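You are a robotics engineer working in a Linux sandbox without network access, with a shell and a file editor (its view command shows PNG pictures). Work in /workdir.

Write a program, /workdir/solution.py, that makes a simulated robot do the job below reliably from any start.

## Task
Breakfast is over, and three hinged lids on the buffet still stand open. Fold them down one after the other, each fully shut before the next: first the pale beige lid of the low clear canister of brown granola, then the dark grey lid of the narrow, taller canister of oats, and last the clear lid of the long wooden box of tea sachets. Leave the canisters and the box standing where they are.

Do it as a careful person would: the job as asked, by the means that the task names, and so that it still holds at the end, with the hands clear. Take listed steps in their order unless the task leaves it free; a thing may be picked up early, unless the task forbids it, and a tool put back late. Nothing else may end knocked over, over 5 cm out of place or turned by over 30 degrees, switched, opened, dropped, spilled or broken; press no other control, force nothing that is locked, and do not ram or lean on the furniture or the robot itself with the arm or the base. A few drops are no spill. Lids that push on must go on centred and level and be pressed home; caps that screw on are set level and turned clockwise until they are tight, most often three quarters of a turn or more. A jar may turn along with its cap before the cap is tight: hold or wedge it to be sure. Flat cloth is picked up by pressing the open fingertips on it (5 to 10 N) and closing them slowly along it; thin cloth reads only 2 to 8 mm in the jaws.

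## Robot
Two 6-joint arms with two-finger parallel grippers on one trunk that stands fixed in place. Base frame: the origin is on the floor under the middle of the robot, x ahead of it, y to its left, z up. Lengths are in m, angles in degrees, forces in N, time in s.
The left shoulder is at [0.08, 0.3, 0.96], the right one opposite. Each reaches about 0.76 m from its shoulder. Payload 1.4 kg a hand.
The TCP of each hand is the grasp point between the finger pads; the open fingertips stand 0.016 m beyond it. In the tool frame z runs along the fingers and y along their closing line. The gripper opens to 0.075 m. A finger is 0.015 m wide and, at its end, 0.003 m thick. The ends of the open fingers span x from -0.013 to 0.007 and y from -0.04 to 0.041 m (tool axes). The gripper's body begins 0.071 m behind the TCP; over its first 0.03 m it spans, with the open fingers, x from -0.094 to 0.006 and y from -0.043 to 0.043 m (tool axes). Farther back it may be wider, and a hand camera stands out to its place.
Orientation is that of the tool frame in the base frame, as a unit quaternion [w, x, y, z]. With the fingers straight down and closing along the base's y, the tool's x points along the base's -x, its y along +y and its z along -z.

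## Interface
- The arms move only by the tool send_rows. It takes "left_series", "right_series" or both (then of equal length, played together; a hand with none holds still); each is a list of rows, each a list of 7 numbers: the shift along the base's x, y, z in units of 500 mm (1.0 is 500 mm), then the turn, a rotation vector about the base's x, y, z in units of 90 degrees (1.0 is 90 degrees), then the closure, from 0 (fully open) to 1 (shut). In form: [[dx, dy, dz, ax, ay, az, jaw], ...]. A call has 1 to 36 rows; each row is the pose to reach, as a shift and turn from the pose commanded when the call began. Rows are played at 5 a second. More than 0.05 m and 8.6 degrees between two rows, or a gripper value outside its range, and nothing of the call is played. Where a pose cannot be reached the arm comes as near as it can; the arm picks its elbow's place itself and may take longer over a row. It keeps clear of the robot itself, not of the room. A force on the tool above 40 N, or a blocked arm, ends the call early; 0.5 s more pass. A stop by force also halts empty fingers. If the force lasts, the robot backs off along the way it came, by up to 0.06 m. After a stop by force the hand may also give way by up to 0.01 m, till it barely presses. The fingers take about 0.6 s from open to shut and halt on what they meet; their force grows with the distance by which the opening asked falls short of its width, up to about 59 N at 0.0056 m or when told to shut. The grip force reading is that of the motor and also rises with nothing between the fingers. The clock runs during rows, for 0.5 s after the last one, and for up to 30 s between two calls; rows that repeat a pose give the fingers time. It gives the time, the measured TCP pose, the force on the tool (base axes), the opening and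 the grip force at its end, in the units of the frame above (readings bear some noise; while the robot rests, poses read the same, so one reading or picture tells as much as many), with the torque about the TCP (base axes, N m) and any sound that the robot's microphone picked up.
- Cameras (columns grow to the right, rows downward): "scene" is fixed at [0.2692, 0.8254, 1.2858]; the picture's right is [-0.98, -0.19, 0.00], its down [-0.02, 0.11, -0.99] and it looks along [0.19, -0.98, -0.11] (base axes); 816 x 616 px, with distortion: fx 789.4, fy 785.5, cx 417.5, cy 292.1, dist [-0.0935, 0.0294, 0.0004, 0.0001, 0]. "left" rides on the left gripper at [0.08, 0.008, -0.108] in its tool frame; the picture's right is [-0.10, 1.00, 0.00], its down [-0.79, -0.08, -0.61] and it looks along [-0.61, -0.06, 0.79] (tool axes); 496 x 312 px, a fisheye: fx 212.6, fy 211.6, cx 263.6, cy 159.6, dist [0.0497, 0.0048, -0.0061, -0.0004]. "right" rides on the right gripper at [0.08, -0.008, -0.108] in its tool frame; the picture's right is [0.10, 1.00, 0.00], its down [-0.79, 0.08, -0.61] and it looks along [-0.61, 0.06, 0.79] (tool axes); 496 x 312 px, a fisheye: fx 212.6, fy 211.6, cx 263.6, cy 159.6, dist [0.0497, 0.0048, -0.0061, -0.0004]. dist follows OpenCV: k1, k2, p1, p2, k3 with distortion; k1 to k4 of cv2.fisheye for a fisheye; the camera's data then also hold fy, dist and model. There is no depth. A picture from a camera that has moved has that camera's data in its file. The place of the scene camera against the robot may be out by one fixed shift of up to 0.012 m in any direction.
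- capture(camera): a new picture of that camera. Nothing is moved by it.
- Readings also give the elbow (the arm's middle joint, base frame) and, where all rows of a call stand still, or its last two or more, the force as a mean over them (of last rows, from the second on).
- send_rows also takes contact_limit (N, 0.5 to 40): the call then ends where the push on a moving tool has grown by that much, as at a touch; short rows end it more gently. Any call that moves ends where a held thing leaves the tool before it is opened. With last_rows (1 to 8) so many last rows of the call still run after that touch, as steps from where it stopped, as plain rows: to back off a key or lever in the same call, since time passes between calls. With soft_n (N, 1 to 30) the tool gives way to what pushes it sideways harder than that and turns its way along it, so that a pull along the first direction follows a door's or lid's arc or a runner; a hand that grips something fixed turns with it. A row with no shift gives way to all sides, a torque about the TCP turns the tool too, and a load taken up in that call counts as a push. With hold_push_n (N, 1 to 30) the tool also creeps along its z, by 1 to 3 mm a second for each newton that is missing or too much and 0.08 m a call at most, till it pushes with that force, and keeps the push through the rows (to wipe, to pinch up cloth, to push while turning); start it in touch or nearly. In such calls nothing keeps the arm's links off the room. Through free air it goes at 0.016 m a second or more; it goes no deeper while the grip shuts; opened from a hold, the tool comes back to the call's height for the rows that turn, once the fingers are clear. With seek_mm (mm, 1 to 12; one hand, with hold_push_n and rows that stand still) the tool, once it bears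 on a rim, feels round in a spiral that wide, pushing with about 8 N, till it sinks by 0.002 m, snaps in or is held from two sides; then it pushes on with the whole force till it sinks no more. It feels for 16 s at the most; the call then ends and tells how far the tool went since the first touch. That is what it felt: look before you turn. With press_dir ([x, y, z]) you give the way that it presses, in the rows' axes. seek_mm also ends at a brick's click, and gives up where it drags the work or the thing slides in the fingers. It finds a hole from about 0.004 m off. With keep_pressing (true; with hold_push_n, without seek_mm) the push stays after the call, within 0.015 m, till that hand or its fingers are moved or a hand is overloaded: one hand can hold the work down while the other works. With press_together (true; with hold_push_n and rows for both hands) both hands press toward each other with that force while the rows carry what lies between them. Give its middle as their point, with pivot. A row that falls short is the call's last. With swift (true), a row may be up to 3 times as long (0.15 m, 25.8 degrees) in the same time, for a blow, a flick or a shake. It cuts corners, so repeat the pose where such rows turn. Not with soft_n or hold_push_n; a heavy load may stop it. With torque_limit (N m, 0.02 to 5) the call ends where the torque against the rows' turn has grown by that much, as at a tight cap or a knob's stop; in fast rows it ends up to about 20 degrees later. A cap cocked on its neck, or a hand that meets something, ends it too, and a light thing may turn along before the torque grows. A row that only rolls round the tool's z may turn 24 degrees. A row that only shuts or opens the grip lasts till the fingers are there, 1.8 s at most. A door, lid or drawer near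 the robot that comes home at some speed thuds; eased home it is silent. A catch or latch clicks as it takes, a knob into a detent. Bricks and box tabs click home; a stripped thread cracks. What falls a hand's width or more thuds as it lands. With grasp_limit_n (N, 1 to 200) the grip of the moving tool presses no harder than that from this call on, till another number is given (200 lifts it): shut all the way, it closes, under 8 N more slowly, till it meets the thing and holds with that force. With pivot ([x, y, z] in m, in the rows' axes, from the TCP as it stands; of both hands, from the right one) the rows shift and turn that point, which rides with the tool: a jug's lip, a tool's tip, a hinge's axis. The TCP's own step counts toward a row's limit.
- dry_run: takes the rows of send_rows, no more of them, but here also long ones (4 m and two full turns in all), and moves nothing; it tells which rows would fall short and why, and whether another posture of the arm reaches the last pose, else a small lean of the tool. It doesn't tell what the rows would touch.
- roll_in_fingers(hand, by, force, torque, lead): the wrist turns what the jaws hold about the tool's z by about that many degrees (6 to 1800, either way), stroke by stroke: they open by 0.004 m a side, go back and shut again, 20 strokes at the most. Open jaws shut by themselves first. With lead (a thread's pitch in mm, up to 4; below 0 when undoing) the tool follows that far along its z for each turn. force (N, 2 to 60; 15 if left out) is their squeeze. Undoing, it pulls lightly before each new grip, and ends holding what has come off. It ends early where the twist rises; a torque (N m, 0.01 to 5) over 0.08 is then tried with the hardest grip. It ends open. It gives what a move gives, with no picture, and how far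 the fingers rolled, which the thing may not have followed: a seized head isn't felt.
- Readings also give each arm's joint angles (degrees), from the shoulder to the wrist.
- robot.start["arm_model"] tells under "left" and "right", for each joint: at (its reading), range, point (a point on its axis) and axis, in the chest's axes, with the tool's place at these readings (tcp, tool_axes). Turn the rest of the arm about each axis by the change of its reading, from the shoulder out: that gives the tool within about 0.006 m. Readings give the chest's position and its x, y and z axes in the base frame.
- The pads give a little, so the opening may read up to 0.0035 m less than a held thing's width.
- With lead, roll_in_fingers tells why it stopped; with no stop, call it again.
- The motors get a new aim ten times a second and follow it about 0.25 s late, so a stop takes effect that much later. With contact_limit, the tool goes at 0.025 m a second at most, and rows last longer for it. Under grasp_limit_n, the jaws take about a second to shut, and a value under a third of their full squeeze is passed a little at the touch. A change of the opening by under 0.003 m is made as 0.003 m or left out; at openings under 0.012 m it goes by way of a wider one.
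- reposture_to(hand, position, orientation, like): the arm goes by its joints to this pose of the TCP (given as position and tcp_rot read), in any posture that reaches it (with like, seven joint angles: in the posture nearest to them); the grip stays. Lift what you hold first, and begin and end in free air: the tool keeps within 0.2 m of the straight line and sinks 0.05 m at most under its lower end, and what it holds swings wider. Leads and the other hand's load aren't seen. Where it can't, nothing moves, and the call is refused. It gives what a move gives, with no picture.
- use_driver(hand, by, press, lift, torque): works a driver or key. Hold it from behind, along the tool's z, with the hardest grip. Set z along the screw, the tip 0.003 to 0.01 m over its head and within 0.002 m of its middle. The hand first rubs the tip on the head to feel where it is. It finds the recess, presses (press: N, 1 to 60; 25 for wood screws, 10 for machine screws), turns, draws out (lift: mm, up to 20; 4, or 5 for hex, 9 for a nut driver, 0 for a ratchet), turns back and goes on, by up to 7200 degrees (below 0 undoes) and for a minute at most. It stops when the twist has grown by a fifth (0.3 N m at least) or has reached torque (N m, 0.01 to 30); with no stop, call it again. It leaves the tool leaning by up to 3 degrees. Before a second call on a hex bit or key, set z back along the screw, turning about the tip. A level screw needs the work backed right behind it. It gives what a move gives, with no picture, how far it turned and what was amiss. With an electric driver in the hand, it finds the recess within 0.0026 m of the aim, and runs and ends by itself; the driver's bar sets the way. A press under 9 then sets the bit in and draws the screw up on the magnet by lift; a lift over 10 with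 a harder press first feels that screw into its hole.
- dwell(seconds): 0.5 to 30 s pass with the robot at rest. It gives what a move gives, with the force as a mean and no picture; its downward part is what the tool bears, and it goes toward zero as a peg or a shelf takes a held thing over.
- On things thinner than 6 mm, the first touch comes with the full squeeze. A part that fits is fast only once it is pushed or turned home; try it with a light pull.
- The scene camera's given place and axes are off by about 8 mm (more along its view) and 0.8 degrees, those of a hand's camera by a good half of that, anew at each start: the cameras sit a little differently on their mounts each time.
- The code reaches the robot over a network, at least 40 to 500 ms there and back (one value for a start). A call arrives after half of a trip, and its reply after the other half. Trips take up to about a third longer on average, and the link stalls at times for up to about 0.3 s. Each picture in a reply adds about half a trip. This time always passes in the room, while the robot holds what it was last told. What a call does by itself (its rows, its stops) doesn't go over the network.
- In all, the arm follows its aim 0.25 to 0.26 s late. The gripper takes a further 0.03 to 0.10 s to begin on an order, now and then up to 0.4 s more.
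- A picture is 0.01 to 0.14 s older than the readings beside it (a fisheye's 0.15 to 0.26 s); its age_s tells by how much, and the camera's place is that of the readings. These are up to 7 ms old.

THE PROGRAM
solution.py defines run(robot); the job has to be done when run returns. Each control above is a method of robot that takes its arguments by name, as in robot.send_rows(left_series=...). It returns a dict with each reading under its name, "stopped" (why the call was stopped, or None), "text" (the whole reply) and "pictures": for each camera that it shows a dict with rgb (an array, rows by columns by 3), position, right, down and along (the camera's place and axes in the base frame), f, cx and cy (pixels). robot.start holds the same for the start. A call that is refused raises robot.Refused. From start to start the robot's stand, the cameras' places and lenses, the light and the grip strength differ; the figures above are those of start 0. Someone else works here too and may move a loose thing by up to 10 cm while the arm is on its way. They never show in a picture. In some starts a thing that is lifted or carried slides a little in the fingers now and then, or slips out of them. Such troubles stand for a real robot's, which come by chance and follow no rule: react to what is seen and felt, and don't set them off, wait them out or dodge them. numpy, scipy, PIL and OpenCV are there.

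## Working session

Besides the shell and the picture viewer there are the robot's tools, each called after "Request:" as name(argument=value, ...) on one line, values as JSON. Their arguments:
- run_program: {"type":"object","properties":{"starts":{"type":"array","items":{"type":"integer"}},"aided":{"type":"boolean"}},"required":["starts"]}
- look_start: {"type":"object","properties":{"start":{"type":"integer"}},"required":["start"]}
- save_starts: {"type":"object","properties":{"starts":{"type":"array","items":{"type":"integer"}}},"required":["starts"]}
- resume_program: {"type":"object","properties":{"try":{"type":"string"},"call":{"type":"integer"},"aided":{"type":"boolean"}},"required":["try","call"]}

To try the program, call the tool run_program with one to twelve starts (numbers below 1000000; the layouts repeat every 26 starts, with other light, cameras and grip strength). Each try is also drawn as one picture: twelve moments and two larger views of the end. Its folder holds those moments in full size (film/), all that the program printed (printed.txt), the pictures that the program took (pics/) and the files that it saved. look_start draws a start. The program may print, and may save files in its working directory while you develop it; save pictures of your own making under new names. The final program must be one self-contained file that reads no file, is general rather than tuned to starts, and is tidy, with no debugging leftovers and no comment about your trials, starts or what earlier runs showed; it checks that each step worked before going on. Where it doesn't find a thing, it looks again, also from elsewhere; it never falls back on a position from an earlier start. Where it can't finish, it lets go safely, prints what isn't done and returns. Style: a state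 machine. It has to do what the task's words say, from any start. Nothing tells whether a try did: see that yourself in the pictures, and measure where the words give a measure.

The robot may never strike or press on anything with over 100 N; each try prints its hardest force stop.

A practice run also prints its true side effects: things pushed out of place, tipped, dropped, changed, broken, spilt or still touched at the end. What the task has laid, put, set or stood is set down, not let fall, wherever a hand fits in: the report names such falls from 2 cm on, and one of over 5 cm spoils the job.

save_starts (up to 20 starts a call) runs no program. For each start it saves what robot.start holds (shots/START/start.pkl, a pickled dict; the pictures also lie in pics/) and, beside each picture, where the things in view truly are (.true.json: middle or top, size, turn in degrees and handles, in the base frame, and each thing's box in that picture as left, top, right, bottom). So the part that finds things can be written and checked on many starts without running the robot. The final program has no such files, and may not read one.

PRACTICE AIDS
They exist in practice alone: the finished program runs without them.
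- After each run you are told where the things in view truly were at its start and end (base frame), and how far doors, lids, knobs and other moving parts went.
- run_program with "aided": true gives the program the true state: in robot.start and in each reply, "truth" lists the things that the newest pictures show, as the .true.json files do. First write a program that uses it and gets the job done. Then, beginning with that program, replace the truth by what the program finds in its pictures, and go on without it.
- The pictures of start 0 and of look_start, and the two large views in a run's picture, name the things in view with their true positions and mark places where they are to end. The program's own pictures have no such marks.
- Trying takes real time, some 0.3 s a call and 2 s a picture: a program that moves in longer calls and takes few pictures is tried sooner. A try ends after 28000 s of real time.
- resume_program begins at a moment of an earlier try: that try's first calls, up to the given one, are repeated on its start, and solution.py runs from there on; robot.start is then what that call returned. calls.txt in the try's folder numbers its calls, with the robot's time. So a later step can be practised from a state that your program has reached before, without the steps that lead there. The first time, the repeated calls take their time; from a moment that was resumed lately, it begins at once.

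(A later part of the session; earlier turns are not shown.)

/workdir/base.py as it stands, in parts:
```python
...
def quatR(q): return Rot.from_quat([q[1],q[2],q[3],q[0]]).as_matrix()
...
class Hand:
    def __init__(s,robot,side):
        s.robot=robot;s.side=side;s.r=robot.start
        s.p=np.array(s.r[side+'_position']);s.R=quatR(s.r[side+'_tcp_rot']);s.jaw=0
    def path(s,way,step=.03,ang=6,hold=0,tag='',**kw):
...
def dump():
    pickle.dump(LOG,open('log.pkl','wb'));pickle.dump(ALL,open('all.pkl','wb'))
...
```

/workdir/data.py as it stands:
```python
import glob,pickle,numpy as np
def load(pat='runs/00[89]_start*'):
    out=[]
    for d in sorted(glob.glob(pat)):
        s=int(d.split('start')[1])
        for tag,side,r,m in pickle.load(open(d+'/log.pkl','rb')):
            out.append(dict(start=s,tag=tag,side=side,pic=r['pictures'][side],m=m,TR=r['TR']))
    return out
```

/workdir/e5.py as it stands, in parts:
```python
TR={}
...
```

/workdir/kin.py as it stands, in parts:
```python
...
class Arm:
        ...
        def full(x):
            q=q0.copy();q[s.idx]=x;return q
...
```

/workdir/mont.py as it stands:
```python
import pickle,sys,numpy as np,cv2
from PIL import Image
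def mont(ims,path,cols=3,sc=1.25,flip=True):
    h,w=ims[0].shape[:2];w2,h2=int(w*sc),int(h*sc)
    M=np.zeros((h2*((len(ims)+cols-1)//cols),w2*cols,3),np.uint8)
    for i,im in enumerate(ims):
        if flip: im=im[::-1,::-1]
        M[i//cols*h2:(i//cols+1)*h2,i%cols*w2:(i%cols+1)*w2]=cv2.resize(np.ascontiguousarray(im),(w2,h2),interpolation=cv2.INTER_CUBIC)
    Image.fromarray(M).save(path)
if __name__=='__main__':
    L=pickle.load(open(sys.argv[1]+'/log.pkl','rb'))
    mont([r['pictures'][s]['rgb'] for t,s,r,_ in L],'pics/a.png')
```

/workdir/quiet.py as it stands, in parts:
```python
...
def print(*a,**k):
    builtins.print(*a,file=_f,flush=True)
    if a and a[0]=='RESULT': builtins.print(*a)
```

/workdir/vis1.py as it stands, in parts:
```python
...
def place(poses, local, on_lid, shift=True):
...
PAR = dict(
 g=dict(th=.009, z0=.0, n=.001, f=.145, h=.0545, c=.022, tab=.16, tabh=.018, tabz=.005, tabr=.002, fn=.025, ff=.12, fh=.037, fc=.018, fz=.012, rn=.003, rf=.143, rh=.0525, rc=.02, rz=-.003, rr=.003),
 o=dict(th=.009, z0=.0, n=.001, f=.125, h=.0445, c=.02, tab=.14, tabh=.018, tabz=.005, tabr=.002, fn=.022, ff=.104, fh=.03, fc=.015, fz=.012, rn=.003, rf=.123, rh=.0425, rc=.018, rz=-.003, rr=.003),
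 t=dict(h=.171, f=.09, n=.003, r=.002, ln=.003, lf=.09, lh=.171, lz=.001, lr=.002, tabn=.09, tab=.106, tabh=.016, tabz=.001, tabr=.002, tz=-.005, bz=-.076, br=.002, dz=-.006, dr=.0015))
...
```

View /workdir/pics/a.png

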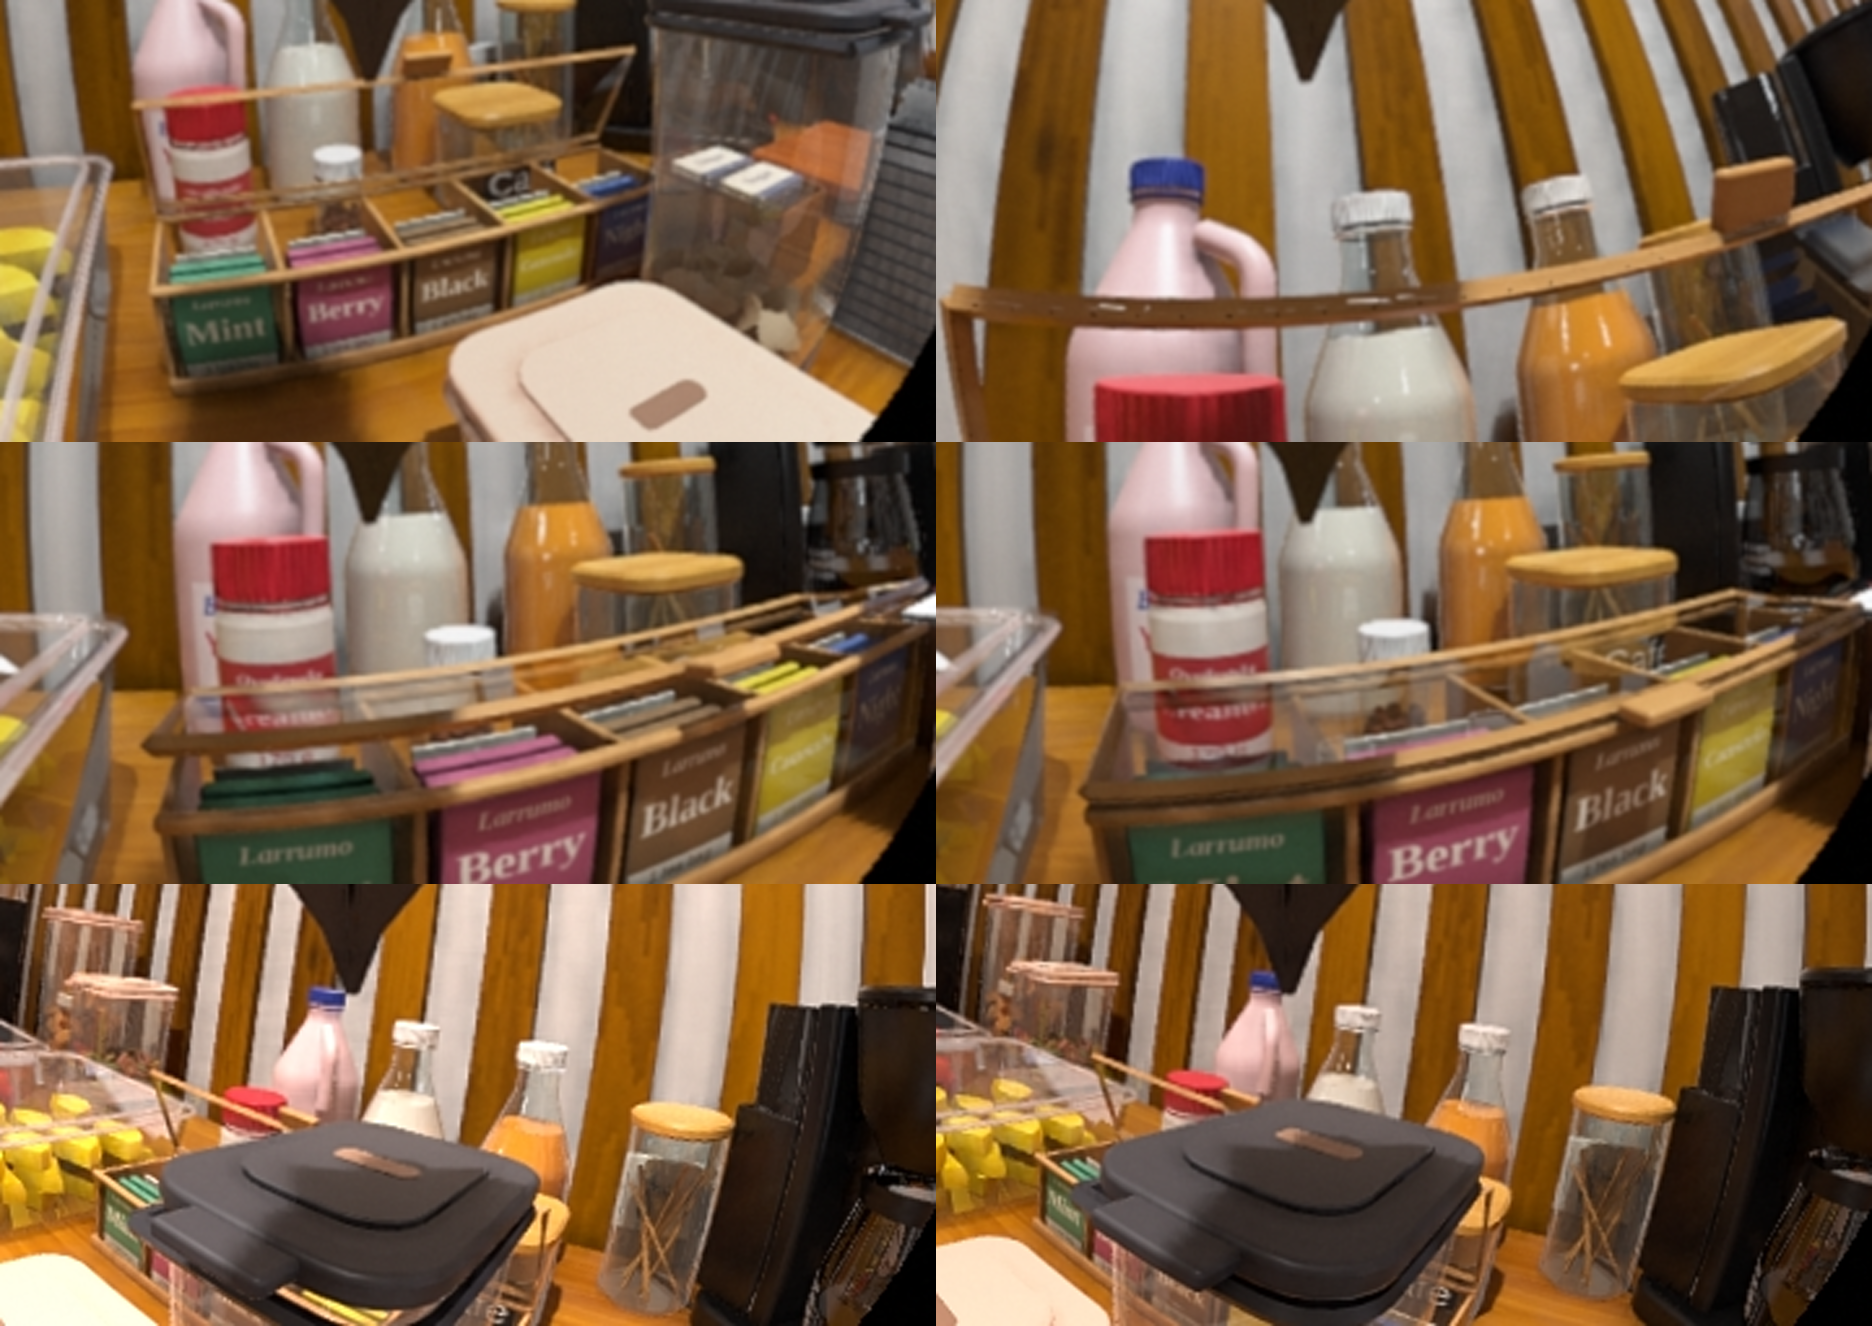

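```bash
cd /workdir && cat > p0.py <<'EOF'
"""Folds down the three open lids on the buffet: granola, oats, then the tea box.

Each thing is found by matching a model of its edges and colours to the pictures of a
hand camera. The shut fingers hook over the lid, fold it along its arc and press it
home until the catch clicks.
"""
from dataclasses import dataclass, replace

import cv2
import numpy as np
from scipy.spatial.transform import Rotation

UP = np.array([0.0, 0.0, 1.0])


# ---------------------------------------------------------------- geometry

def unit(v):
    return v / np.linalg.norm(v, axis=-1, keepdims=True)


def turn(vector):
    """Rotation matrix of a rotation vector in radians."""
    return cv2.Rodrigues(np.asarray(vector, float))[0]


def turn_vector(matrix):
    return Rotation.from_matrix(matrix).as_rotvec()


def tool_axes(yaw, tilt):
    """Tool axes with the fingers tilted forward from straight down (degrees)."""
    down = np.diag([-1.0, 1.0, -1.0])
    return turn([0, 0, np.radians(yaw)]) @ turn([0, -np.radians(tilt), 0]) @ down


EOF
cat > p1.py <<'EOF'
# ---------------------------------------------------------------- pictures

# Mean and spread of log(R/G), log(B/G) and log brightness, all against white.
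COLOURS = {
    "beige": ((0.13, -0.09, -0.15), (0.10, 0.07, 0.45)),
    "grey": ((0.06, 0.00, -1.20), (0.14, 0.14, 0.50)),
    "button": ((0.30, -0.18, -0.50), (0.10, 0.10, 0.45)),
    "green": ((-0.25, -0.19, -0.95), (0.16, 0.14, 0.45)),
    "magenta": ((0.48, 0.10, -0.80), (0.20, 0.14, 0.45)),
    "brown": ((0.25, -0.31, -0.95), (0.12, 0.14, 0.45)),
    "yellow": ((0.10, -1.00, -0.80), (0.12, 0.35, 0.45)),
    "blue": ((0.07, 0.07, -1.25), (0.14, 0.16, 0.45)),
}


def blur(image, sigma):
    return cv2.GaussianBlur(image, (0, 0), sigma) if sigma else image


class View:
    """A picture of a hand camera, set level by the upright edges that it shows."""

    def __init__(self, picture, tcp, tool, white=None):
        self.rgb = picture["rgb"].astype(np.float32)
        self.eye = np.array(picture["position"], float)
        self.axes = np.array([picture[k] for k in ("right", "down", "along")], float)
        self.focal = float(picture["f"]), float(picture["fy"])
        self.centre = float(picture["cx"]), float(picture["cy"])
        self.dist = [float(k) for k in picture["dist"]]
        rays = self.pixel_rays()
        self.clear = self.clear_mask(rays, tcp, tool)
        self.edges = self.edge_field()
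        self.lean = self.find_lean(rays)
        self.axes = self.axes @ self.lean.T
        log = np.log(blur(self.rgb, 1.0) + 8)
        self.white = self.find_white(log) if white is None else white
        log -= self.white
        self.tint = np.dstack([log[..., 0] - log[..., 1], log[..., 2] - log[..., 1], log.mean(2)])
        self.layers = {}

    def bend(self, angle):
        k1, k2, k3, k4 = self.dist
        a2 = angle * angle
        return angle * (1 + a2 * (k1 + a2 * (k2 + a2 * (k3 + a2 * k4))))

    def pixel_rays(self):
        rows, cols = self.rgb.shape[:2]
        flat = (np.dstack(np.meshgrid(np.arange(cols), np.arange(rows))) - self.centre) / self.focal
        radius = np.maximum(np.linalg.norm(flat, axis=2), 1e-9)
        table = np.linspace(0, 1.6, 800)
        angle = np.interp(radius, self.bend(table), table)
        return np.dstack([flat * (np.sin(angle) / radius)[..., None], np.cos(angle)])

    def project(self, points):
        c = (points - self.eye.astype(np.float32)) @ self.axes.T.astype(np.float32)
        side = np.sqrt(c[..., 0] ** 2 + c[..., 1] ** 2) + 1e-9
        scale = self.bend(np.minimum(np.arctan2(side, c[..., 2]), 1.6)) / side
        return (c[..., 0] * scale * self.focal[0] + self.centre[0],
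                c[..., 1] * scale * self.focal[1] + self.centre[1])

    def clear_mask(self, rays, tcp, tool):
        """Pixels that show neither the shut gripper nor the rim of the lens."""
        way = rays @ self.axes @ tool
        eye = (self.eye - tcp) @ tool
        hit = eye + way * ((0.007 - eye[0]) / np.minimum(way[..., :1], -1e-6))
        back = 0.026 - hit[..., 2]
        half = np.where(back < 0.080, np.minimum(0.005 + 0.5 * back, 0.032), 0.05)
        own = (back > 0) & (np.abs(hit[..., 1]) < half)
        return (~own & (rays[..., 2] > np.cos(np.radians(62)))).astype(np.float32)

    def edge_field(self):
        """Edge strength and direction; the angle is doubled so that the sign drops out."""
        image = blur(np.sqrt(self.rgb + 4), 0.8)
        gx = cv2.Scharr(image, -1, 1, 0) / 32
        gy = cv2.Scharr(image, -1, 0, 1) / 32
        xx, yy, xy = (gx * gx).sum(2), (gy * gy).sum(2), (gx * gy).sum(2)
        size = np.sqrt(xx + yy)
        norm = (size + 1e-6) * (blur(size, 2.5) + size + 0.25) / 2
        return np.dstack([xx - yy, 2 * xy]) * (self.clear / norm)[..., None]

    def find_lean(self, rays):
        """The rotation by which the hand truly leans against its readings."""
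        field = blur(self.edges, 1.5)
        weight = np.linalg.norm(field, axis=2)
        pick = weight > 0.4
        if pick.sum() < 500:
            return np.eye(3)
        half = 0.5 * np.arctan2(field[..., 1], field[..., 0])[pick][:, None]
        along = (np.gradient(rays, axis=0)[pick] * np.cos(half)
                 - np.gradient(rays, axis=1)[pick] * np.sin(half))
        planes = unit(np.cross(rays[pick], along))
        up = read = self.axes @ UP
        for spread in (0.15, 0.1, 0.07, 0.05, 0.04, 0.03, 0.03, 0.03, 0.03):
            w = weight[pick] * np.exp(-0.5 * (planes @ up / spread) ** 2)
            up = np.linalg.eigh((planes * w[:, None]).T @ planes)[1][:, 0]
            up = up * np.sign(up @ read)
        return turn(np.cross(up @ self.axes, UP)) if up @ read > 0.97 else np.eye(3)

    def find_white(self, log):
        pixels = log[(self.clear > 0) & (self.rgb.max(2) < 250)]
        palest = pixels.min(1)
        return np.median(pixels[palest > np.percentile(palest, 85)], axis=0)

    def sample(self, name, sigma, u, v):
        """Values of a blurred layer: 'edges', 'clear' or the likeness to a colour."""
        if (name, sigma) not in self.layers:
            if name in COLOURS:
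                mean, spread = np.float32(COLOURS[name])
                layer = np.exp(-0.25 * (((self.tint - mean) / spread) ** 2).sum(2)) * self.clear
            else:
                layer = getattr(self, name)
            self.layers[name, sigma] = blur(layer.astype(np.float32), sigma)
        return cv2.remap(self.layers[name, sigma], u, v, cv2.INTER_LINEAR)


EOF
cat > c3.py <<'EOF'
exec(open('p0.py').read()+open('p1.py').read())
from vis1 import place
from data import load
from base import quatR
import pickle
np.set_printoptions(precision=2,suppress=True,linewidth=200)
D=load();PAR,po=pickle.load(open('par.pkl','rb'))
def mk(d,w=None):
    s=d['side'];return View(d['pic'],np.array(d['m'][s+'_position']),quatR(d['m'][s+'_tcp_rot']),w)
W={(d['start'],d['side']):mk(d).white for d in D if d['tag'] in('SL','SR')}
for k,w in W.items(): print(k,w,end=';')
def samp(v,p,pts,lid):
    P=place(p[None],np.array(pts),np.full(len(pts),lid));u,w=v.project(P)
    c=cv2.remap(v.tint,u,w,cv2.INTER_LINEAR)[0];ok=cv2.remap(v.clear,u,w,cv2.INTER_LINEAR)[0]>.99
    return c[ok]
for tag in('glook','gup','gback','olook','oup','oback','tlook','tup','tback'):
    print(tag)
    A={}
    for d in D:
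        if d['tag']!=tag: continue
        v=mk(d,W[d['start'],d['side']]);p=po[d['start'],tag][0]
        if tag[0]!='t':
            f,h=(.145,.0555) if tag[0]=='g' else (.123,.0445)
            A.setdefault(0,[]).append(samp(v,p,[(-x*f,y*h,0 if p[4]>.5 else .01) for x in(.15,.3,.7,.85) for y in(-.7,0,.7)],True))
            if p[4]<.5:
                c=samp(v,p,[(-x,y,.012) for x in np.arange(.04,.1,.002) for y in np.arange(-.012,.012,.002)],True)
                A.setdefault(1,[]).append(c[np.argsort(-c[:,0])[:30]])
        else:
            for i,y in enumerate(np.linspace(.171,-.171,11)[1::2]):
                A.setdefault(i,[]).append(samp(v,p,[(-.088,y+dy,z) for dy in(-.015,0,.015) for z in(-.02,-.035,-.05)],False))
    for k,a in A.items():
        m=np.array([np.median(x,0) for x in a if len(x)]);al=np.vstack(a)
        print('  ',k,'mean',m.mean(0),'sd between',m.std(0),'sd all',al.std(0),'min',m.min(0),'max',m.max(0))
EOF
python c3.py
```

```text
(0, 'left') [5.35 5.21 5.11];(0, 'right') [5.22 5.17 5.09];(10, 'left') [5.25 5.28 5.33];(10, 'right') [5.38 5.33 5.3 ];(2, 'left') [5.36 5.3  5.28];(2, 'right') [5.35 5.29 5.26];(1, 'left') [5.36 5.29 5.25];(1, 'right') [5.43 5.32 5.25];(13, 'left') [5.39 5.32 5.25];(13, 'right') [5.29 5.25 5.21];(19, 'left') [5.33 5.24 5.18];(19, 'right') [5.3  5.25 5.21];(21, 'left') [5.27 5.2  5.15];(21, 'right') [5.3  5.23 5.17];(3, 'left') [5.23 5.16 5.1 ];(3, 'right') [5.33 5.28 5.23];(7, 'left') [5.27 5.19 5.14];(7, 'right') [5.36 5.27 5.21];(8, 'left') [5.32 5.2  5.12];(8, 'right') [5.26 5.23 5.18];(9, 'left') [5.36 5.27 5.17];(9, 'right') [5.43 5.34 5.24];glook
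   0 mean [ 0.16 -0.12 -0.12] sd between [0.01 0.01 0.06] sd all [0.01 0.01 0.09] min [ 0.14 -0.14 -0.21] max [ 0.18 -0.1  -0.01]
gup
   0 mean [ 0.18 -0.12 -0.51] sd between [0.01 0.01 0.08] sd all [0.07 0.03 0.33] min [ 0.17 -0.15 -0.64] max [ 0.21 -0.09 -0.33]
   1 mean [ 0.22 -0.15 -0.98] sd between [0.01 0.02 0.06] sd all [0.01 0.02 0.08] min [ 0.2  -0.18 -1.08] max [ 0.24 -0.12 -0.88]
gback
   0 mean [ 0.03 -0.08  0.15] sd between [0.03 0.01 0.07] sd all [0.07 0.02 0.27] min [-0.04 -0.09  0.03] max [ 0.07 -0.04  0.25]
   1 mean [ 0.17 -0.15 -0.28] sd between [0.02 0.01 0.09] sd all [0.02 0.01 0.1 ] min [ 0.14 -0.17 -0.45] max [ 0.2  -0.13 -0.15]
olook
   0 mean [ 0.18 -0.11 -1.52] sd between [0.01 0.02 0.09] sd all [0.02 0.02 0.09] min [ 0.17 -0.13 -1.67] max [ 0.2  -0.08 -1.38]
oup
   0 mean [ 0.03  0.03 -0.71] sd between [0.02 0.02 0.17] sd all [0.03 0.03 0.33] min [-0.01 -0.02 -1.18] max [ 0.06  0.06 -0.5 ]
   1 mean [ 0.15 -0.09 -0.68] sd between [0.03 0.03 0.31] sd all [0.03 0.04 0.33] min [ 0.07 -0.12 -1.56] max [ 0.18  0.01 -0.32]
oback
   0 mean [-0.01  0.07 -0.67] sd between [0.01 0.01 0.08] sd all [0.02 0.02 0.13] min [-0.03  0.04 -0.81] max [ 0.01  0.08 -0.5 ]
   1 mean [ 0.14 -0.09 -0.22] sd between [0.01 0.01 0.08] sd all [0.01 0.01 0.08] min [ 0.13 -0.11 -0.34] max [ 0.16 -0.08 -0.08]
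tlook
   0 mean [-0.25 -0.24 -0.98] sd between [0.05 0.02 0.06] sd all [0.11 0.05 0.24] min [-0.32 -0.27 -1.08] max [-0.11 -0.22 -0.91]
   1 mean [ 0.52  0.06 -0.89] sd between [0.02 0.01 0.09] sd all [0.15 0.08 0.26] min [ 0.48  0.03 -1.08] max [ 0.56  0.07 -0.71]
   2 mean [ 0.26 -0.37 -1.01] sd between [0.01 0.02 0.08] sd all [0.08 0.1  0.3 ] min [ 0.25 -0.4  -1.14] max [ 0.29 -0.33 -0.9 ]
   3 mean [ 0.12 -1.15 -0.87] sd between [0.02 0.11 0.09] sd all [0.05 0.25 0.23] min [ 0.1  -1.28 -1.  ] max [ 0.15 -0.95 -0.74]
   4 mean [ 0.06  0.06 -1.23] sd between [0.04 0.03 0.08] sd all [0.08 0.13 0.34] min [ 0.02  0.03 -1.37] max [ 0.12  0.11 -1.12]
tup
   0 mean [-0.18 -0.22 -0.85] sd between [0.07 0.02 0.11] sd all [0.11 0.05 0.21] min [-0.3  -0.26 -1.04] max [-0.07 -0.18 -0.69]
   1 mean [ 0.46  0.06 -0.67] sd between [0.06 0.03 0.1 ] sd all [0.18 0.09 0.28] min [ 0.36  0.01 -0.79] max [ 0.55  0.11 -0.49]
   2 mean [ 0.27 -0.3  -0.91] sd between [0.01 0.04 0.07] sd all [0.05 0.09 0.2 ] min [ 0.24 -0.39 -1.06] max [ 0.28 -0.25 -0.81]
   3 mean [ 0.13 -0.8  -0.69] sd between [0.02 0.08 0.08] sd all [0.04 0.33 0.17] min [ 0.09 -0.91 -0.8 ] max [ 0.16 -0.62 -0.6 ]
   4 mean [ 0.14 -0.02 -1.36] sd between [0.04 0.06 0.16] sd all [0.09 0.12 0.27] min [ 0.09 -0.16 -1.67] max [ 0.2   0.04 -1.15]
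tback
   0 mean [-0.26 -0.22 -0.97] sd between [0.05 0.02 0.08] sd all [0.11 0.05 0.27] min [-0.32 -0.25 -1.08] max [-0.17 -0.19 -0.8 ]
   1 mean [ 0.49  0.1  -0.8 ] sd between [0.03 0.03 0.06] sd all [0.15 0.07 0.25] min [ 0.45  0.05 -0.94] max [ 0.55  0.14 -0.71]
   2 mean [ 0.27 -0.35 -0.97] sd between [0.01 0.02 0.09] sd all [0.06 0.09 0.24] min [ 0.25 -0.38 -1.07] max [ 0.3  -0.3  -0.77]
   3 mean [ 0.11 -1.07 -0.8 ] sd between [0.01 0.05 0.09] sd all [0.04 0.22 0.19] min [ 0.09 -1.17 -0.97] max [ 0.14 -0.99 -0.67]
   4 mean [ 0.07  0.08 -1.25] sd between [0.06 0.03 0.09] sd all [0.09 0.1  0.28] min [-0.01  0.01 -1.38] max [ 0.17  0.13 -1.07]
```

```bash
cd /workdir && python - <<'EOF'
s=open('p1.py').read()
a=s.index('COLOURS = {');b=s.index('}\n',a)+2
s=s[:a]+'''COLOURS = {
    "beige": ((0.14, -0.11, -0.20), (0.10, 0.06, 0.55)),
    "grey": ((0.09, -0.03, -1.15), (0.13, 0.12, 0.60)),
    "button": ((0.17, -0.11, -0.55), (0.07, 0.06, 0.60)),
    "green": ((-0.27, -0.23, -0.95), (0.18, 0.12, 0.50)),
    "magenta": ((0.50, 0.07, -0.80), (0.22, 0.14, 0.50)),
    "brown": ((0.27, -0.35, -0.95), (0.12, 0.14, 0.50)),
    "yellow": ((0.12, -1.05, -0.80), (0.10, 0.35, 0.50)),
    "blue": ((0.08, 0.06, -1.30), (0.14, 0.16, 0.50)),
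}
'''+s[b:]
s=s.replace('np.exp(-0.25 *','np.exp(-0.5 *')
open('p1.py','w').write(s)
EOF
cat > p2.py <<'EOF'
# ---------------------------------------------------------------- models of the things
# A pose is (x, y, z of the hinge's middle, yaw, lid angle), angles in radians. In the
# hinge's frame y runs along the hinge and the shut lid reaches out along -x.

def rounded(near, far, half, corner, z):
    """Closed path of a rectangle with round corners."""
    centres = [(-near - corner, half - corner), (corner - far, half - corner),
               (corner - far, corner - half), (-near - corner, corner - half)]
    loop = [(x + corner * np.cos(a), y + corner * np.sin(a), z)
            for k, (x, y) in enumerate(centres)
            for a in np.linspace(k, k + 1, 4) * np.pi / 2]
    return loop + loop[:1]


def place(poses, local, on_lid):
    """Vectors of the hinge's frame, turned into the base's axes for every pose."""
    poses = poses.astype(np.float32)[:, None, :]
    x, y, z = local.astype(np.float32).T
    c = np.where(on_lid, np.cos(poses[..., 4]), np.float32(1))
    s = np.where(on_lid, np.sin(poses[..., 4]), np.float32(0))
    x, z = c * x + s * z, c * z - s * x
    c, s = np.cos(poses[..., 3]), np.sin(poses[..., 3])
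    return np.stack([c * x - s * y, s * x + c * y, z], -1)


class Model:
    """What a thing looks like: short pieces of edges, and patches of known colour."""

    def __init__(self):
        self.pieces = np.zeros((0, 8))
        self.patches = []

    def edge(self, path, on_lid, radius=0.0, step=0.008):
        """Adds a path; with a radius, the outline of a tube along it, on one side."""
        for a, b in zip(np.array(path[:-1]), np.array(path[1:])):
            n = max(1, round(np.linalg.norm(b - a) / step))
            rows = [[*(a + (b - a) * (k + 0.5) / n), *unit(b - a), on_lid, radius] for k in range(n)]
            self.pieces = np.vstack([self.pieces, rows])

    def bar(self, path, on_lid, radius, step=0.012):
        self.edge(path, on_lid, radius, step)
        self.edge(path, on_lid, -radius, step)

    def patch(self, colour, points, on_lid, weight):
        self.patches.append((colour, np.array(points), on_lid, weight))

    def outline(self, view, poses):
        """Pixels of the edge pieces, and their directions in the picture."""
        on_lid, radius = self.pieces[:, 6] > 0, self.pieces[:, 7:].astype(np.float32)
        middle = place(poses, self.pieces[:, :3], on_lid) + poses[:, None, :3].astype(np.float32)
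        along = place(poses, self.pieces[:, 3:6], on_lid)
        middle += unit(np.cross(along, middle - view.eye.astype(np.float32))) * radius
        u, v = view.project(middle)
        u2, v2 = view.project(middle + 0.002 * along)
        return u, v, u2 - u, v2 - v

    def edge_match(self, view, poses, sigma):
        """For every pose and piece: how well it lies on an edge, and whether it is in view."""
        u, v, du, dv = self.outline(view, poses)
        field = view.sample("edges", sigma, u, v)
        match = field[..., 0] * (dv * dv - du * du) - field[..., 1] * 2 * du * dv
        return match / (du * du + dv * dv + 1e-9), view.sample("clear", sigma, u, v)

    def colour_score(self, view, poses, sigma):
        score = 0
        for colour, points, on_lid, weight in self.patches:
            spots = place(poses, points, on_lid) + poses[:, None, :3].astype(np.float32)
            score = score + weight * view.sample(colour, sigma, *view.project(spots)).mean(1)
        return score

    def score(self, view, poses, sigma):
        edges = self.edge_match(view, poses, sigma)[0].mean(1)
        return edges + 0.4 * self.colour_score(view, poses, sigma + 0.5)


def canister(p, colour, is_open):
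    """A clear canister with a rim and a thick lid, which has a tab and a flap on top."""
    length, half = p['f'], p['h']
    model, side = Model(), 1 if is_open else -1
    r = p['th'] / 2
    model.edge(rounded(0.002 + r, length - r, half - r, p['c'] - r, r), True, side * r)
    t, tz, tab = p['tabh'], p['tabz'], p['tab']
    model.edge([(-length, t, tz), (-tab, t, tz), (-tab, -t, tz), (-length, -t, tz)], True, side * p['tabr'], 0.005)
    rim = rounded(p['rn'], p['rf'], p['rh'], p['rc'], p['rz'])
    z = 0.0 if is_open else 0.009
    model.patch(colour, rounded(0.012, length - 0.01, half - 0.01, 0.02, z) + [(-x * length, y * half, z) for x in (0.25, 0.75) for y in (-0.5, 0, 0.5)], True, 1.0)
    if is_open:
        model.bar(rim, False, p['rr'])
        model.patch(colour, rounded(-0.008, length + 0.01, half + 0.01, 0.04, z), True, -0.6)
        model.patch(colour, rim, False, 0.3)
        model.patch(colour, rounded(0.03, length - 0.03, half - 0.025, 0.01, -0.003), False, -0.3)
    else:
        model.edge(rounded(p['fn'], p['ff'], p['fh'], p['fc'], p['fz']), True, 0, 0.012)
        model.edge(rounded(p['bn'], p['bf'], p['bh'], p['bh'] - 0.001, p['bz']), True, 0, 0.008)
        model.edge(rim[3:13], False, -p['rr'])
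        model.patch(colour, rounded(-0.03, length + 0.035, half + 0.035, 0.05, 0), False, -0.6)
    return model


def tea_box(p, is_open):
    """A wooden frame with five bays of sachets; the lid is a thin frame with a tab."""
    model = Model()
    h, f, n = p['h'], p['f'], p['n']
    model.bar([(-p['ln'], p['lh'], p['lz']), (-p['lf'], p['lh'], p['lz']), (-p['lf'], -p['lh'], p['lz']), (-p['ln'], -p['lh'], p['lz']), (-p['ln'], p['lh'], p['lz'])], True, p['lr'], .016)
    t = p['tabh']
    model.edge([(-p['tabn'], t, p['tabz']), (-p['tab'], t, p['tabz']), (-p['tab'], -t, p['tabz']), (-p['tabn'], -t, p['tabz'])], True, (1 if is_open else -1) * p['tabr'], 0.005)
    model.bar([(-f, h, p['tz']), (-f, -h, p['tz'])], False, p['r'], .02)
    model.bar([(-f, h, p['bz']), (-f, -h, p['bz'])], False, p['br'], .02)
    for y in np.linspace(-h, h, 6):
        model.bar([(-n, y, p['dz']), (-f, y, p['dz']), (-f, y, p['bz'])], False, p['dr'], .02)
    for colour, y in zip(("green", "magenta", "brown", "yellow", "blue"), np.linspace(h, -h, 11)[1::2]):
        label = [(-p['sx'], y + dy, z) for dy in (-0.018, 0, 0.018) for z in (-0.02, -0.035, -0.055)]
        model.patch(colour, label, False, 0.4 if colour in ("green", "magenta") else 0.15)
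    return model


def refine(score, centre, span, rng, count=1200):
    """Best pose in a box, by a swarm that works from blurred layers to sharp ones."""
    poses = centre + span * rng.uniform(-1, 1, (count, len(centre)))
    poses[0] = centre
    for sigma, keep, rounds in ((3, 150, 6), (1.6, 80, 12), (0.7, 40, 30)):
        values = score(poses, sigma)
        best = np.argsort(-values)[:keep]
        poses, values = poses[best], values[best]
        for _ in range(rounds):
            a, b = rng.integers(len(poses), size=(2, len(poses)))
            mix, pull = rng.uniform(0, 0.7, (2, len(poses), 1))
            trial = poses + mix * (poses[a] - poses[b]) + pull * (poses[values.argmax()] - poses)
            trial += rng.normal(size=poses.shape) * span * 0.015 * sigma
            trial = np.clip(trial, centre - span, centre + span)
            result = score(trial, sigma)
            better = result > values
            poses[better], values[better] = trial[better], result[better]
    return poses[values.argmax()], float(values.max())


EOF
cat > dev.py <<'EOF'
exec(''.join(open(f'p{i}.py').read() for i in range(3)))
from data import load
from base import quatR
from mont import mont
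import pickle,time,sys
np.set_printoptions(precision=1,suppress=True,linewidth=200)
NAME = dict(g='granola canister lid', o='oats canister lid', t='tea box lid')
def truepose(TR, k):
    t = TR[NAME[k]]
    return np.array([*t['pivot'], np.arctan2(-t['axis'][0], t['axis'][1]), np.radians(t['now'])])
def build(k,p,is_open): return tea_box(p,is_open) if k=='t' else canister(p,'beige' if k=='g' else 'grey',is_open)
def mk(d,w=None):
    s=d['side'];return View(d['pic'],np.array(d['m'][s+'_position']),quatR(d['m'][s+'_tcp_rot']),w)
D=load()
W={(d['start'],d['side']):mk(d).white for d in D if d['tag'] in('SL','SR')}
def view(d): return mk(d,W[d['start'],d['side']])
def draw(view, shape, pose, sc=3):
    im = cv2.resize(view.rgb.astype(np.uint8), None, fx=sc, fy=sc, interpolation=cv2.INTER_CUBIC)
    u, v, du, dv = [a[0] for a in shape.outline(view, pose[None])]
    for x, y in zip(u, v): cv2.circle(im, (int(round((x + .5) * sc - .5)), int(round((y + .5) * sc - .5))), max(1,sc//2), (0, 255, 0), -1)
    return im
U=np.array([1000,1000,1000,57.3,57.3])
EOF
cat > fit3.py <<'EOF'
from dev import *
PAR,po=pickle.load(open('par.pkl','rb'));rng=np.random.default_rng(0)
PAR['g'].update(bn=.06,bf=.09,bh=.006,bz=.012);PAR['o'].update(bn=.047,bf=.077,bh=.006,bz=.012,fn=.022,ff=.104,fh=.03);PAR['t'].update(sx=.082,tabh=.015,tab=.106,tabn=.09,tabr=.002)
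ims=[]
for k in sys.argv[1]:
    V=[]
    for d in D:
        if d['tag'] in (k+'look',k+'up',k+'done',k+'back'):
            p,tp=po[d['start'],d['tag']];p=p.copy()
            if np.abs(p-tp)[:3].max()>.02: p=tp.copy()
            V.append([view(d),p,tp,d['tag'],d['start']])
    par=dict(PAR[k]);fixed={'g':('rh','rf','z0','n'),'o':('rh','rf','z0','n'),'t':('h','f','tz')}[k]
    def total(par):
        sh={b:build(k,par,b) for b in(0,1)}
        return np.mean([sh[int(p[4]>.5)].score(v,p[None],0.7)[0]*(3 if p[4]>.5 else 1) for v,p,*_ in V])
    for it in range(4):
        best=total(par)
        for key in par:
            if key in fixed: continue
            base=par[key]
            for dl in ([-.006,-.004,-.002,-.001,.001,.002,.004,.006] if it<2 else [-.001,-.0005,.0005,.001]):
                q=dict(par);q[key]=base+dl
                if key in('rr','r','lr','br','dr','th','tabr','bh') and q[key]<.0012: continue
                t=total(q)
                if t>best: best=t;par=q
        sh={b:build(k,par,b) for b in(0,1)}
        for e in V:
            v,p=e[:2];m=sh[int(p[4]>.5)]
            q,sc=refine(lambda P,sg:m.score(v,P,sg),p,np.array([.012,.012,.008,.06,0]),rng,300)
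            if sc>m.score(v,p[None],.7)[0]: e[1]=q
    print(k,round(best,3),{a:round(b,4) for a,b in par.items()})
    for tag in('look','up','done','back'):
        E=np.array([(e[1]-e[2])*U for e in V if e[3]==k+tag]);S=np.array([sh[int(e[1][4]>.5)].score(e[0],e[1][None],.7)[0] for e in V if e[3]==k+tag]);print('   ',tag,E.mean(0),E.std(0),'%.2f %.2f'%(S.min(),S.max()))
    for e in V:
        if e[4]==3 and e[3] in(k+'look',k+'up',k+'back'): ims.append(draw(e[0],sh[int(e[1][4]>.5)],e[1])[:190*3,(110 if k!='t' else 70)*3:(400 if k!='t' else 360)*3])
    pickle.dump((par,{(e[4],e[3]):(e[1],e[2]) for e in V},ims[-3:]),open(f'par_{k}.pkl','wb'))
EOF
export OMP_NUM_THREADS=1; (time python fit3.py gt > f1.txt 2>&1 & time python fit3.py o > f2.txt 2>&1; wait); cat f1.txt f2.txt; python -c "
import pickle;from mont import mont
mont(sum([pickle.load(open(f'par_{k}.pkl','rb'))[2] for k in 'got'],[]),'pics/a.png',sc=.72)"
```

```text
<string>:19: RuntimeWarning: invalid value encountered in divide
g 1.442 {'th': 0.0065, 'z0': 0.0, 'n': 0.002, 'f': 0.145, 'h': 0.0555, 'c': 0.0225, 'tab': 0.157, 'tabh': 0.015, 'tabz': 0.003, 'tabr': 0.002, 'fn': 0.0275, 'ff': 0.126, 'fh': 0.0365, 'fc': 0.0285, 'fz': 0.0085, 'rn': 0.004, 'rf': 0.143, 'rh': 0.0525, 'rc': 0.017, 'rz': -0.0025, 'rr': 0.004, 'bn': 0.0675, 'bf': 0.0845, 'bh': 0.015, 'bz': 0.0115}
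    look [-0.5 -1.3 -0.9 -1.   0. ] [5.2 7.1 4.4 1.6 0. ] 1.01 1.13
    up [-5.2 -0.   2.9 -0.1  0. ] [5.6 6.8 5.1 2.4 0. ] 0.71 0.88
    done [-5.4  0.2  4.7 -0.3  0. ] [5.4 6.6 5.  2.3 0. ] 0.78 0.95
    back [-3.9  3.7  9.8 -0.4  0. ] [5.8 7.  4.2 1.7 0. ] 0.83 0.99
t 1.407 {'h': 0.171, 'f': 0.09, 'n': 0.014, 'r': 0.003, 'ln': 0.003, 'lf': 0.09, 'lh': 0.173, 'lz': 0.0015, 'lr': 0.002, 'tabn': 0.0945, 'tab': 0.102, 'tabh': 0.0115, 'tabz': -0.0005, 'tabr': 0.0025, 'tz': -0.005, 'bz': -0.071, 'br': 0.0025, 'dz': -0.006, 'dr': 0.001, 'sx': 0.085}
    look [ 8.  -1.2 -4.8 -0.3  0. ] [6.  8.3 4.8 1.7 0. ] 0.87 0.99
    up [ 5.9 -3.3 -2.2 -0.1  0. ] [7.5 5.6 4.6 1.5 0. ] 0.80 1.03
    done [ 6.1 -2.5 -2.6 -0.1  0. ] [7.7 4.7 4.7 1.3 0. ] 0.84 1.03
    back [ 7.  -3.  -3.7 -0.4  0. ] [6.  8.9 4.7 1.6 0. ] 0.94 0.99
<string>:19: RuntimeWarning: invalid value encountered in divide
o 1.192 {'th': 0.009, 'z0': 0.0, 'n': 0.002, 'f': 0.123, 'h': 0.0445, 'c': 0.021, 'tab': 0.14, 'tabh': 0.0145, 'tabz': 0.0045, 'tabr': 0.002, 'fn': 0.0145, 'ff': 0.1095, 'fh': 0.0325, 'fc': 0.0235, 'fz': 0.012, 'rn': 0.004, 'rf': 0.123, 'rh': 0.0425, 'rc': 0.02, 'rz': -0.003, 'rr': 0.003, 'bn': 0.0525, 'bf': 0.0725, 'bh': 0.0145, 'bz': 0.012}
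    look [-3.  -5.1  0.1 -0.3  0. ] [5.5 5.2 4.7 1.3 0. ] 0.72 0.93
    up [ 2.6  3.   0.9 -0.6  0. ] [7.5 9.8 6.3 1.5 0. ] 0.74 0.87
    done [-1.3 -0.9  4.4 -1.2  0. ] [6.6 8.1 4.7 1.7 0. ] 0.62 0.81
    back [ 7.7 -0.1 -0.4 -0.6  0. ] [6.9 6.7 4.1 1.7 0. ] 0.69 0.81
real	0m28.143s
user	0m26.796s
sys	0m1.094s

real	1m7.462s
user	1m5.616s
sys	0m1.256s
```

View /workdir/pics/a.png

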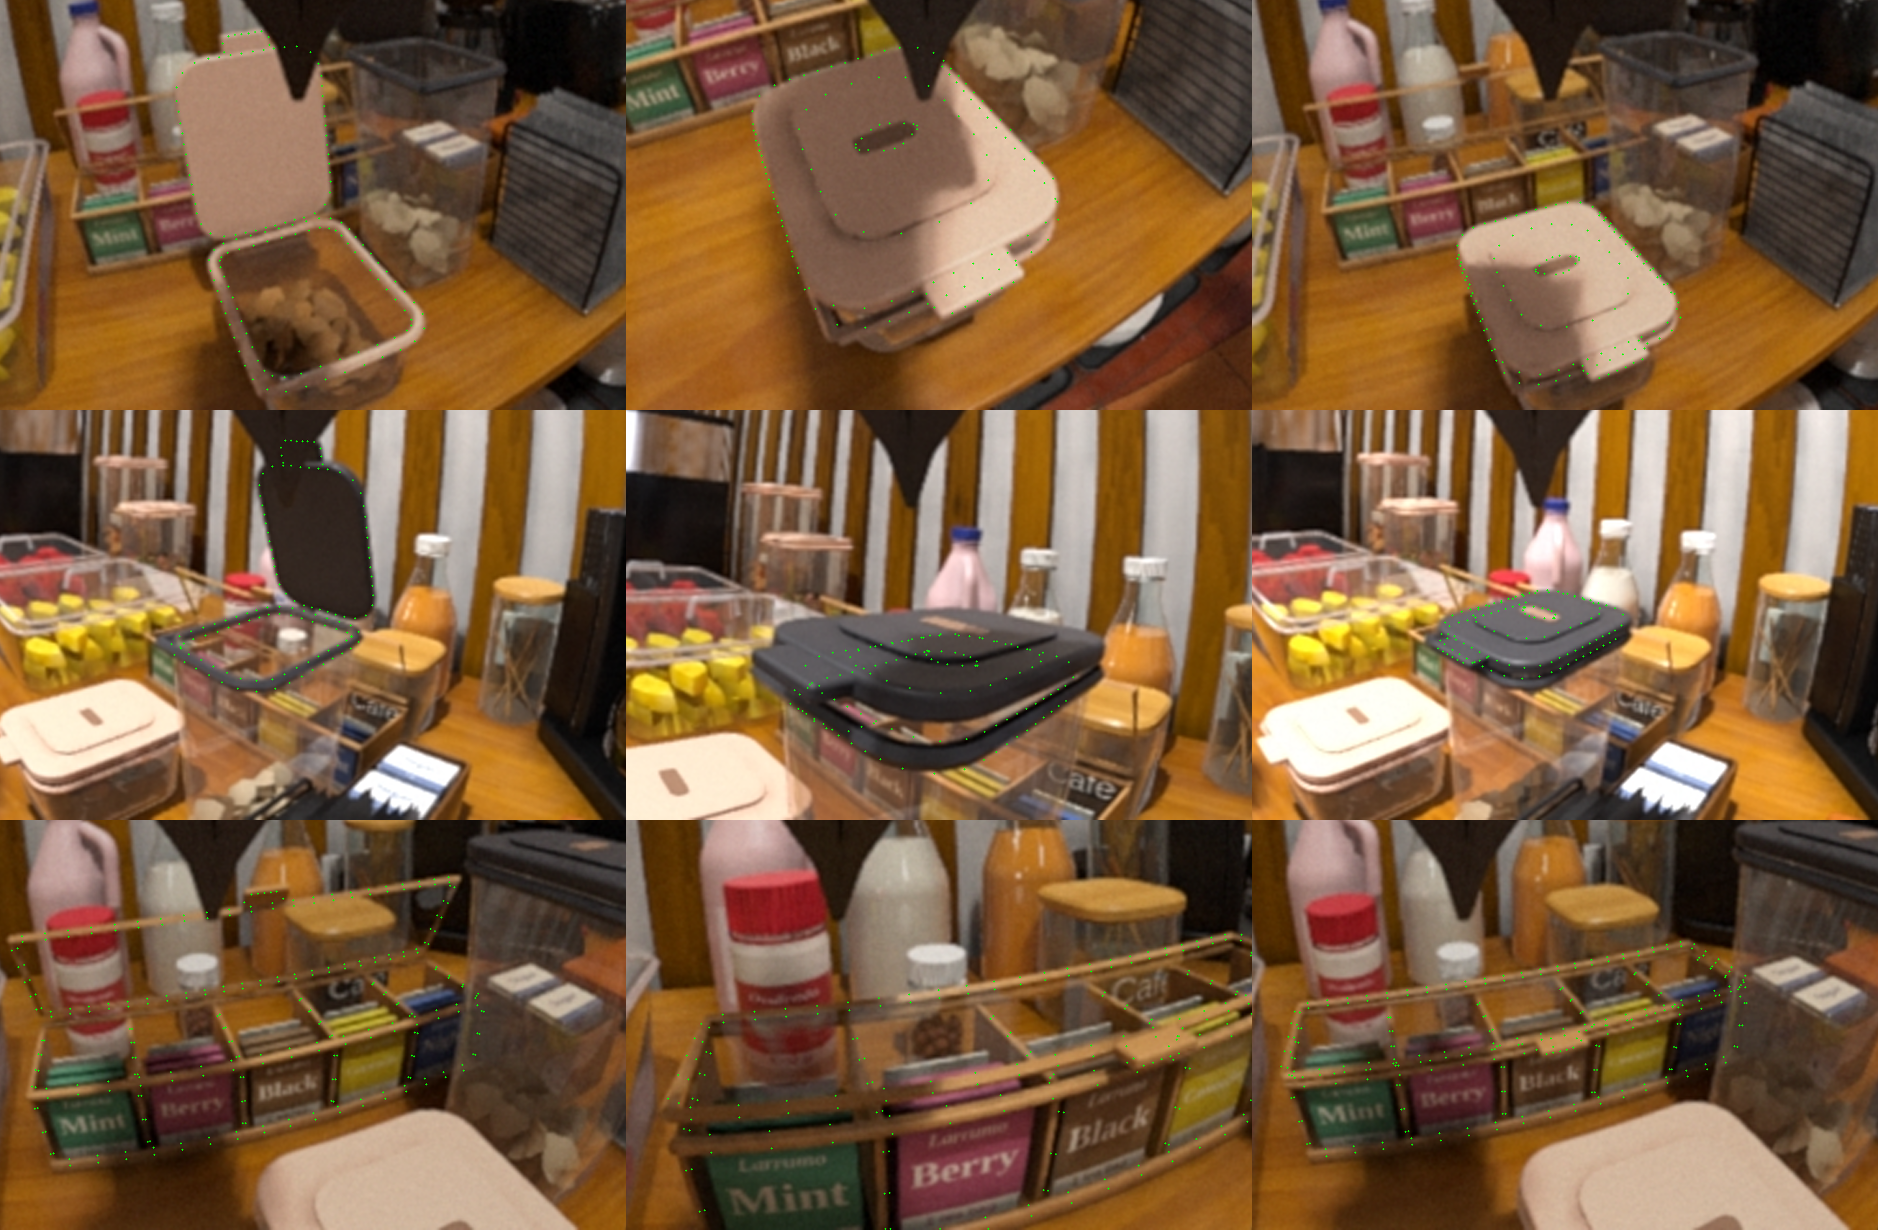

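```bash
cd /workdir && cat > r1.py <<'EOF'
from dev import *
out=[]
for k,tags,z in(('g',('gdone',),.009),('g',('glook',),0.0),('o',('oback',),.009),('o',('olook',),0.0)):
    par,po,_=pickle.load(open(f'par_{k}.pkl','rb'))
    X,Y=np.meshgrid(np.arange(.02,-.18,-.00025),np.arange(.07,-.07,-.00025),indexing='ij')
    pts=np.stack([X.ravel(),Y.ravel(),np.full(X.size,z)],1);acc=0;n=0
    for d in D:
        if d['tag'] in tags:
            v=view(d);p=po[d['start'],d['tag']][0]
            u,w=v.project(place(p[None],pts,True)+p[:3].astype(np.float32));u=u.reshape(X.shape);w=w.reshape(X.shape)
            c=cv2.remap(v.clear,u,w,1)[...,None]
            acc=acc+c*cv2.remap(v.rgb,u,w,cv2.INTER_CUBIC);n=n+c+1e-3
    im=np.clip((acc/n/255).clip(0,1)**.7*255,0,255).astype(np.uint8)
    for i in range(0,800,40):
        for j in range(0,560,40): cv2.circle(im,(j,i),1,(255,0,0) if i==80 or j==280 else (0,0,255),-1)
    out.append(im)
mont(out,'pics/a.png',cols=4,sc=.9,flip=False)
for d in D:
    if d['tag'][1:]=='up': print(d['start'],d['tag'],d['TR'][NAME[d['tag'][0]]]['now'],end='; ')
EOF
python r1.py
```

```text
0 gup 2.5; 0 oup 2.5; 0 tup 4.7; 10 gup 2.6; 10 oup 2.5; 10 tup 5.6; 2 gup 2.4; 2 oup 2.5; 2 tup 5.3; 1 gup 2.6; 1 oup 2.5; 1 tup 9.7; 13 gup 2.6; 13 oup 2.5; 13 tup 6.6; 19 gup 2.6; 19 oup 11.0; 19 tup 7.3; 21 gup 2.6; 21 oup 11.3; 21 tup 2.6; 3 gup 2.5; 3 oup 2.5; 3 tup 4.0; 7 gup 2.6; 7 oup 2.5; 7 tup 10.2; 8 gup 2.5; 8 oup 2.4; 8 tup 3.1; 9 gup 2.5; 9 oup 2.6; 9 tup 7.7; 
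```

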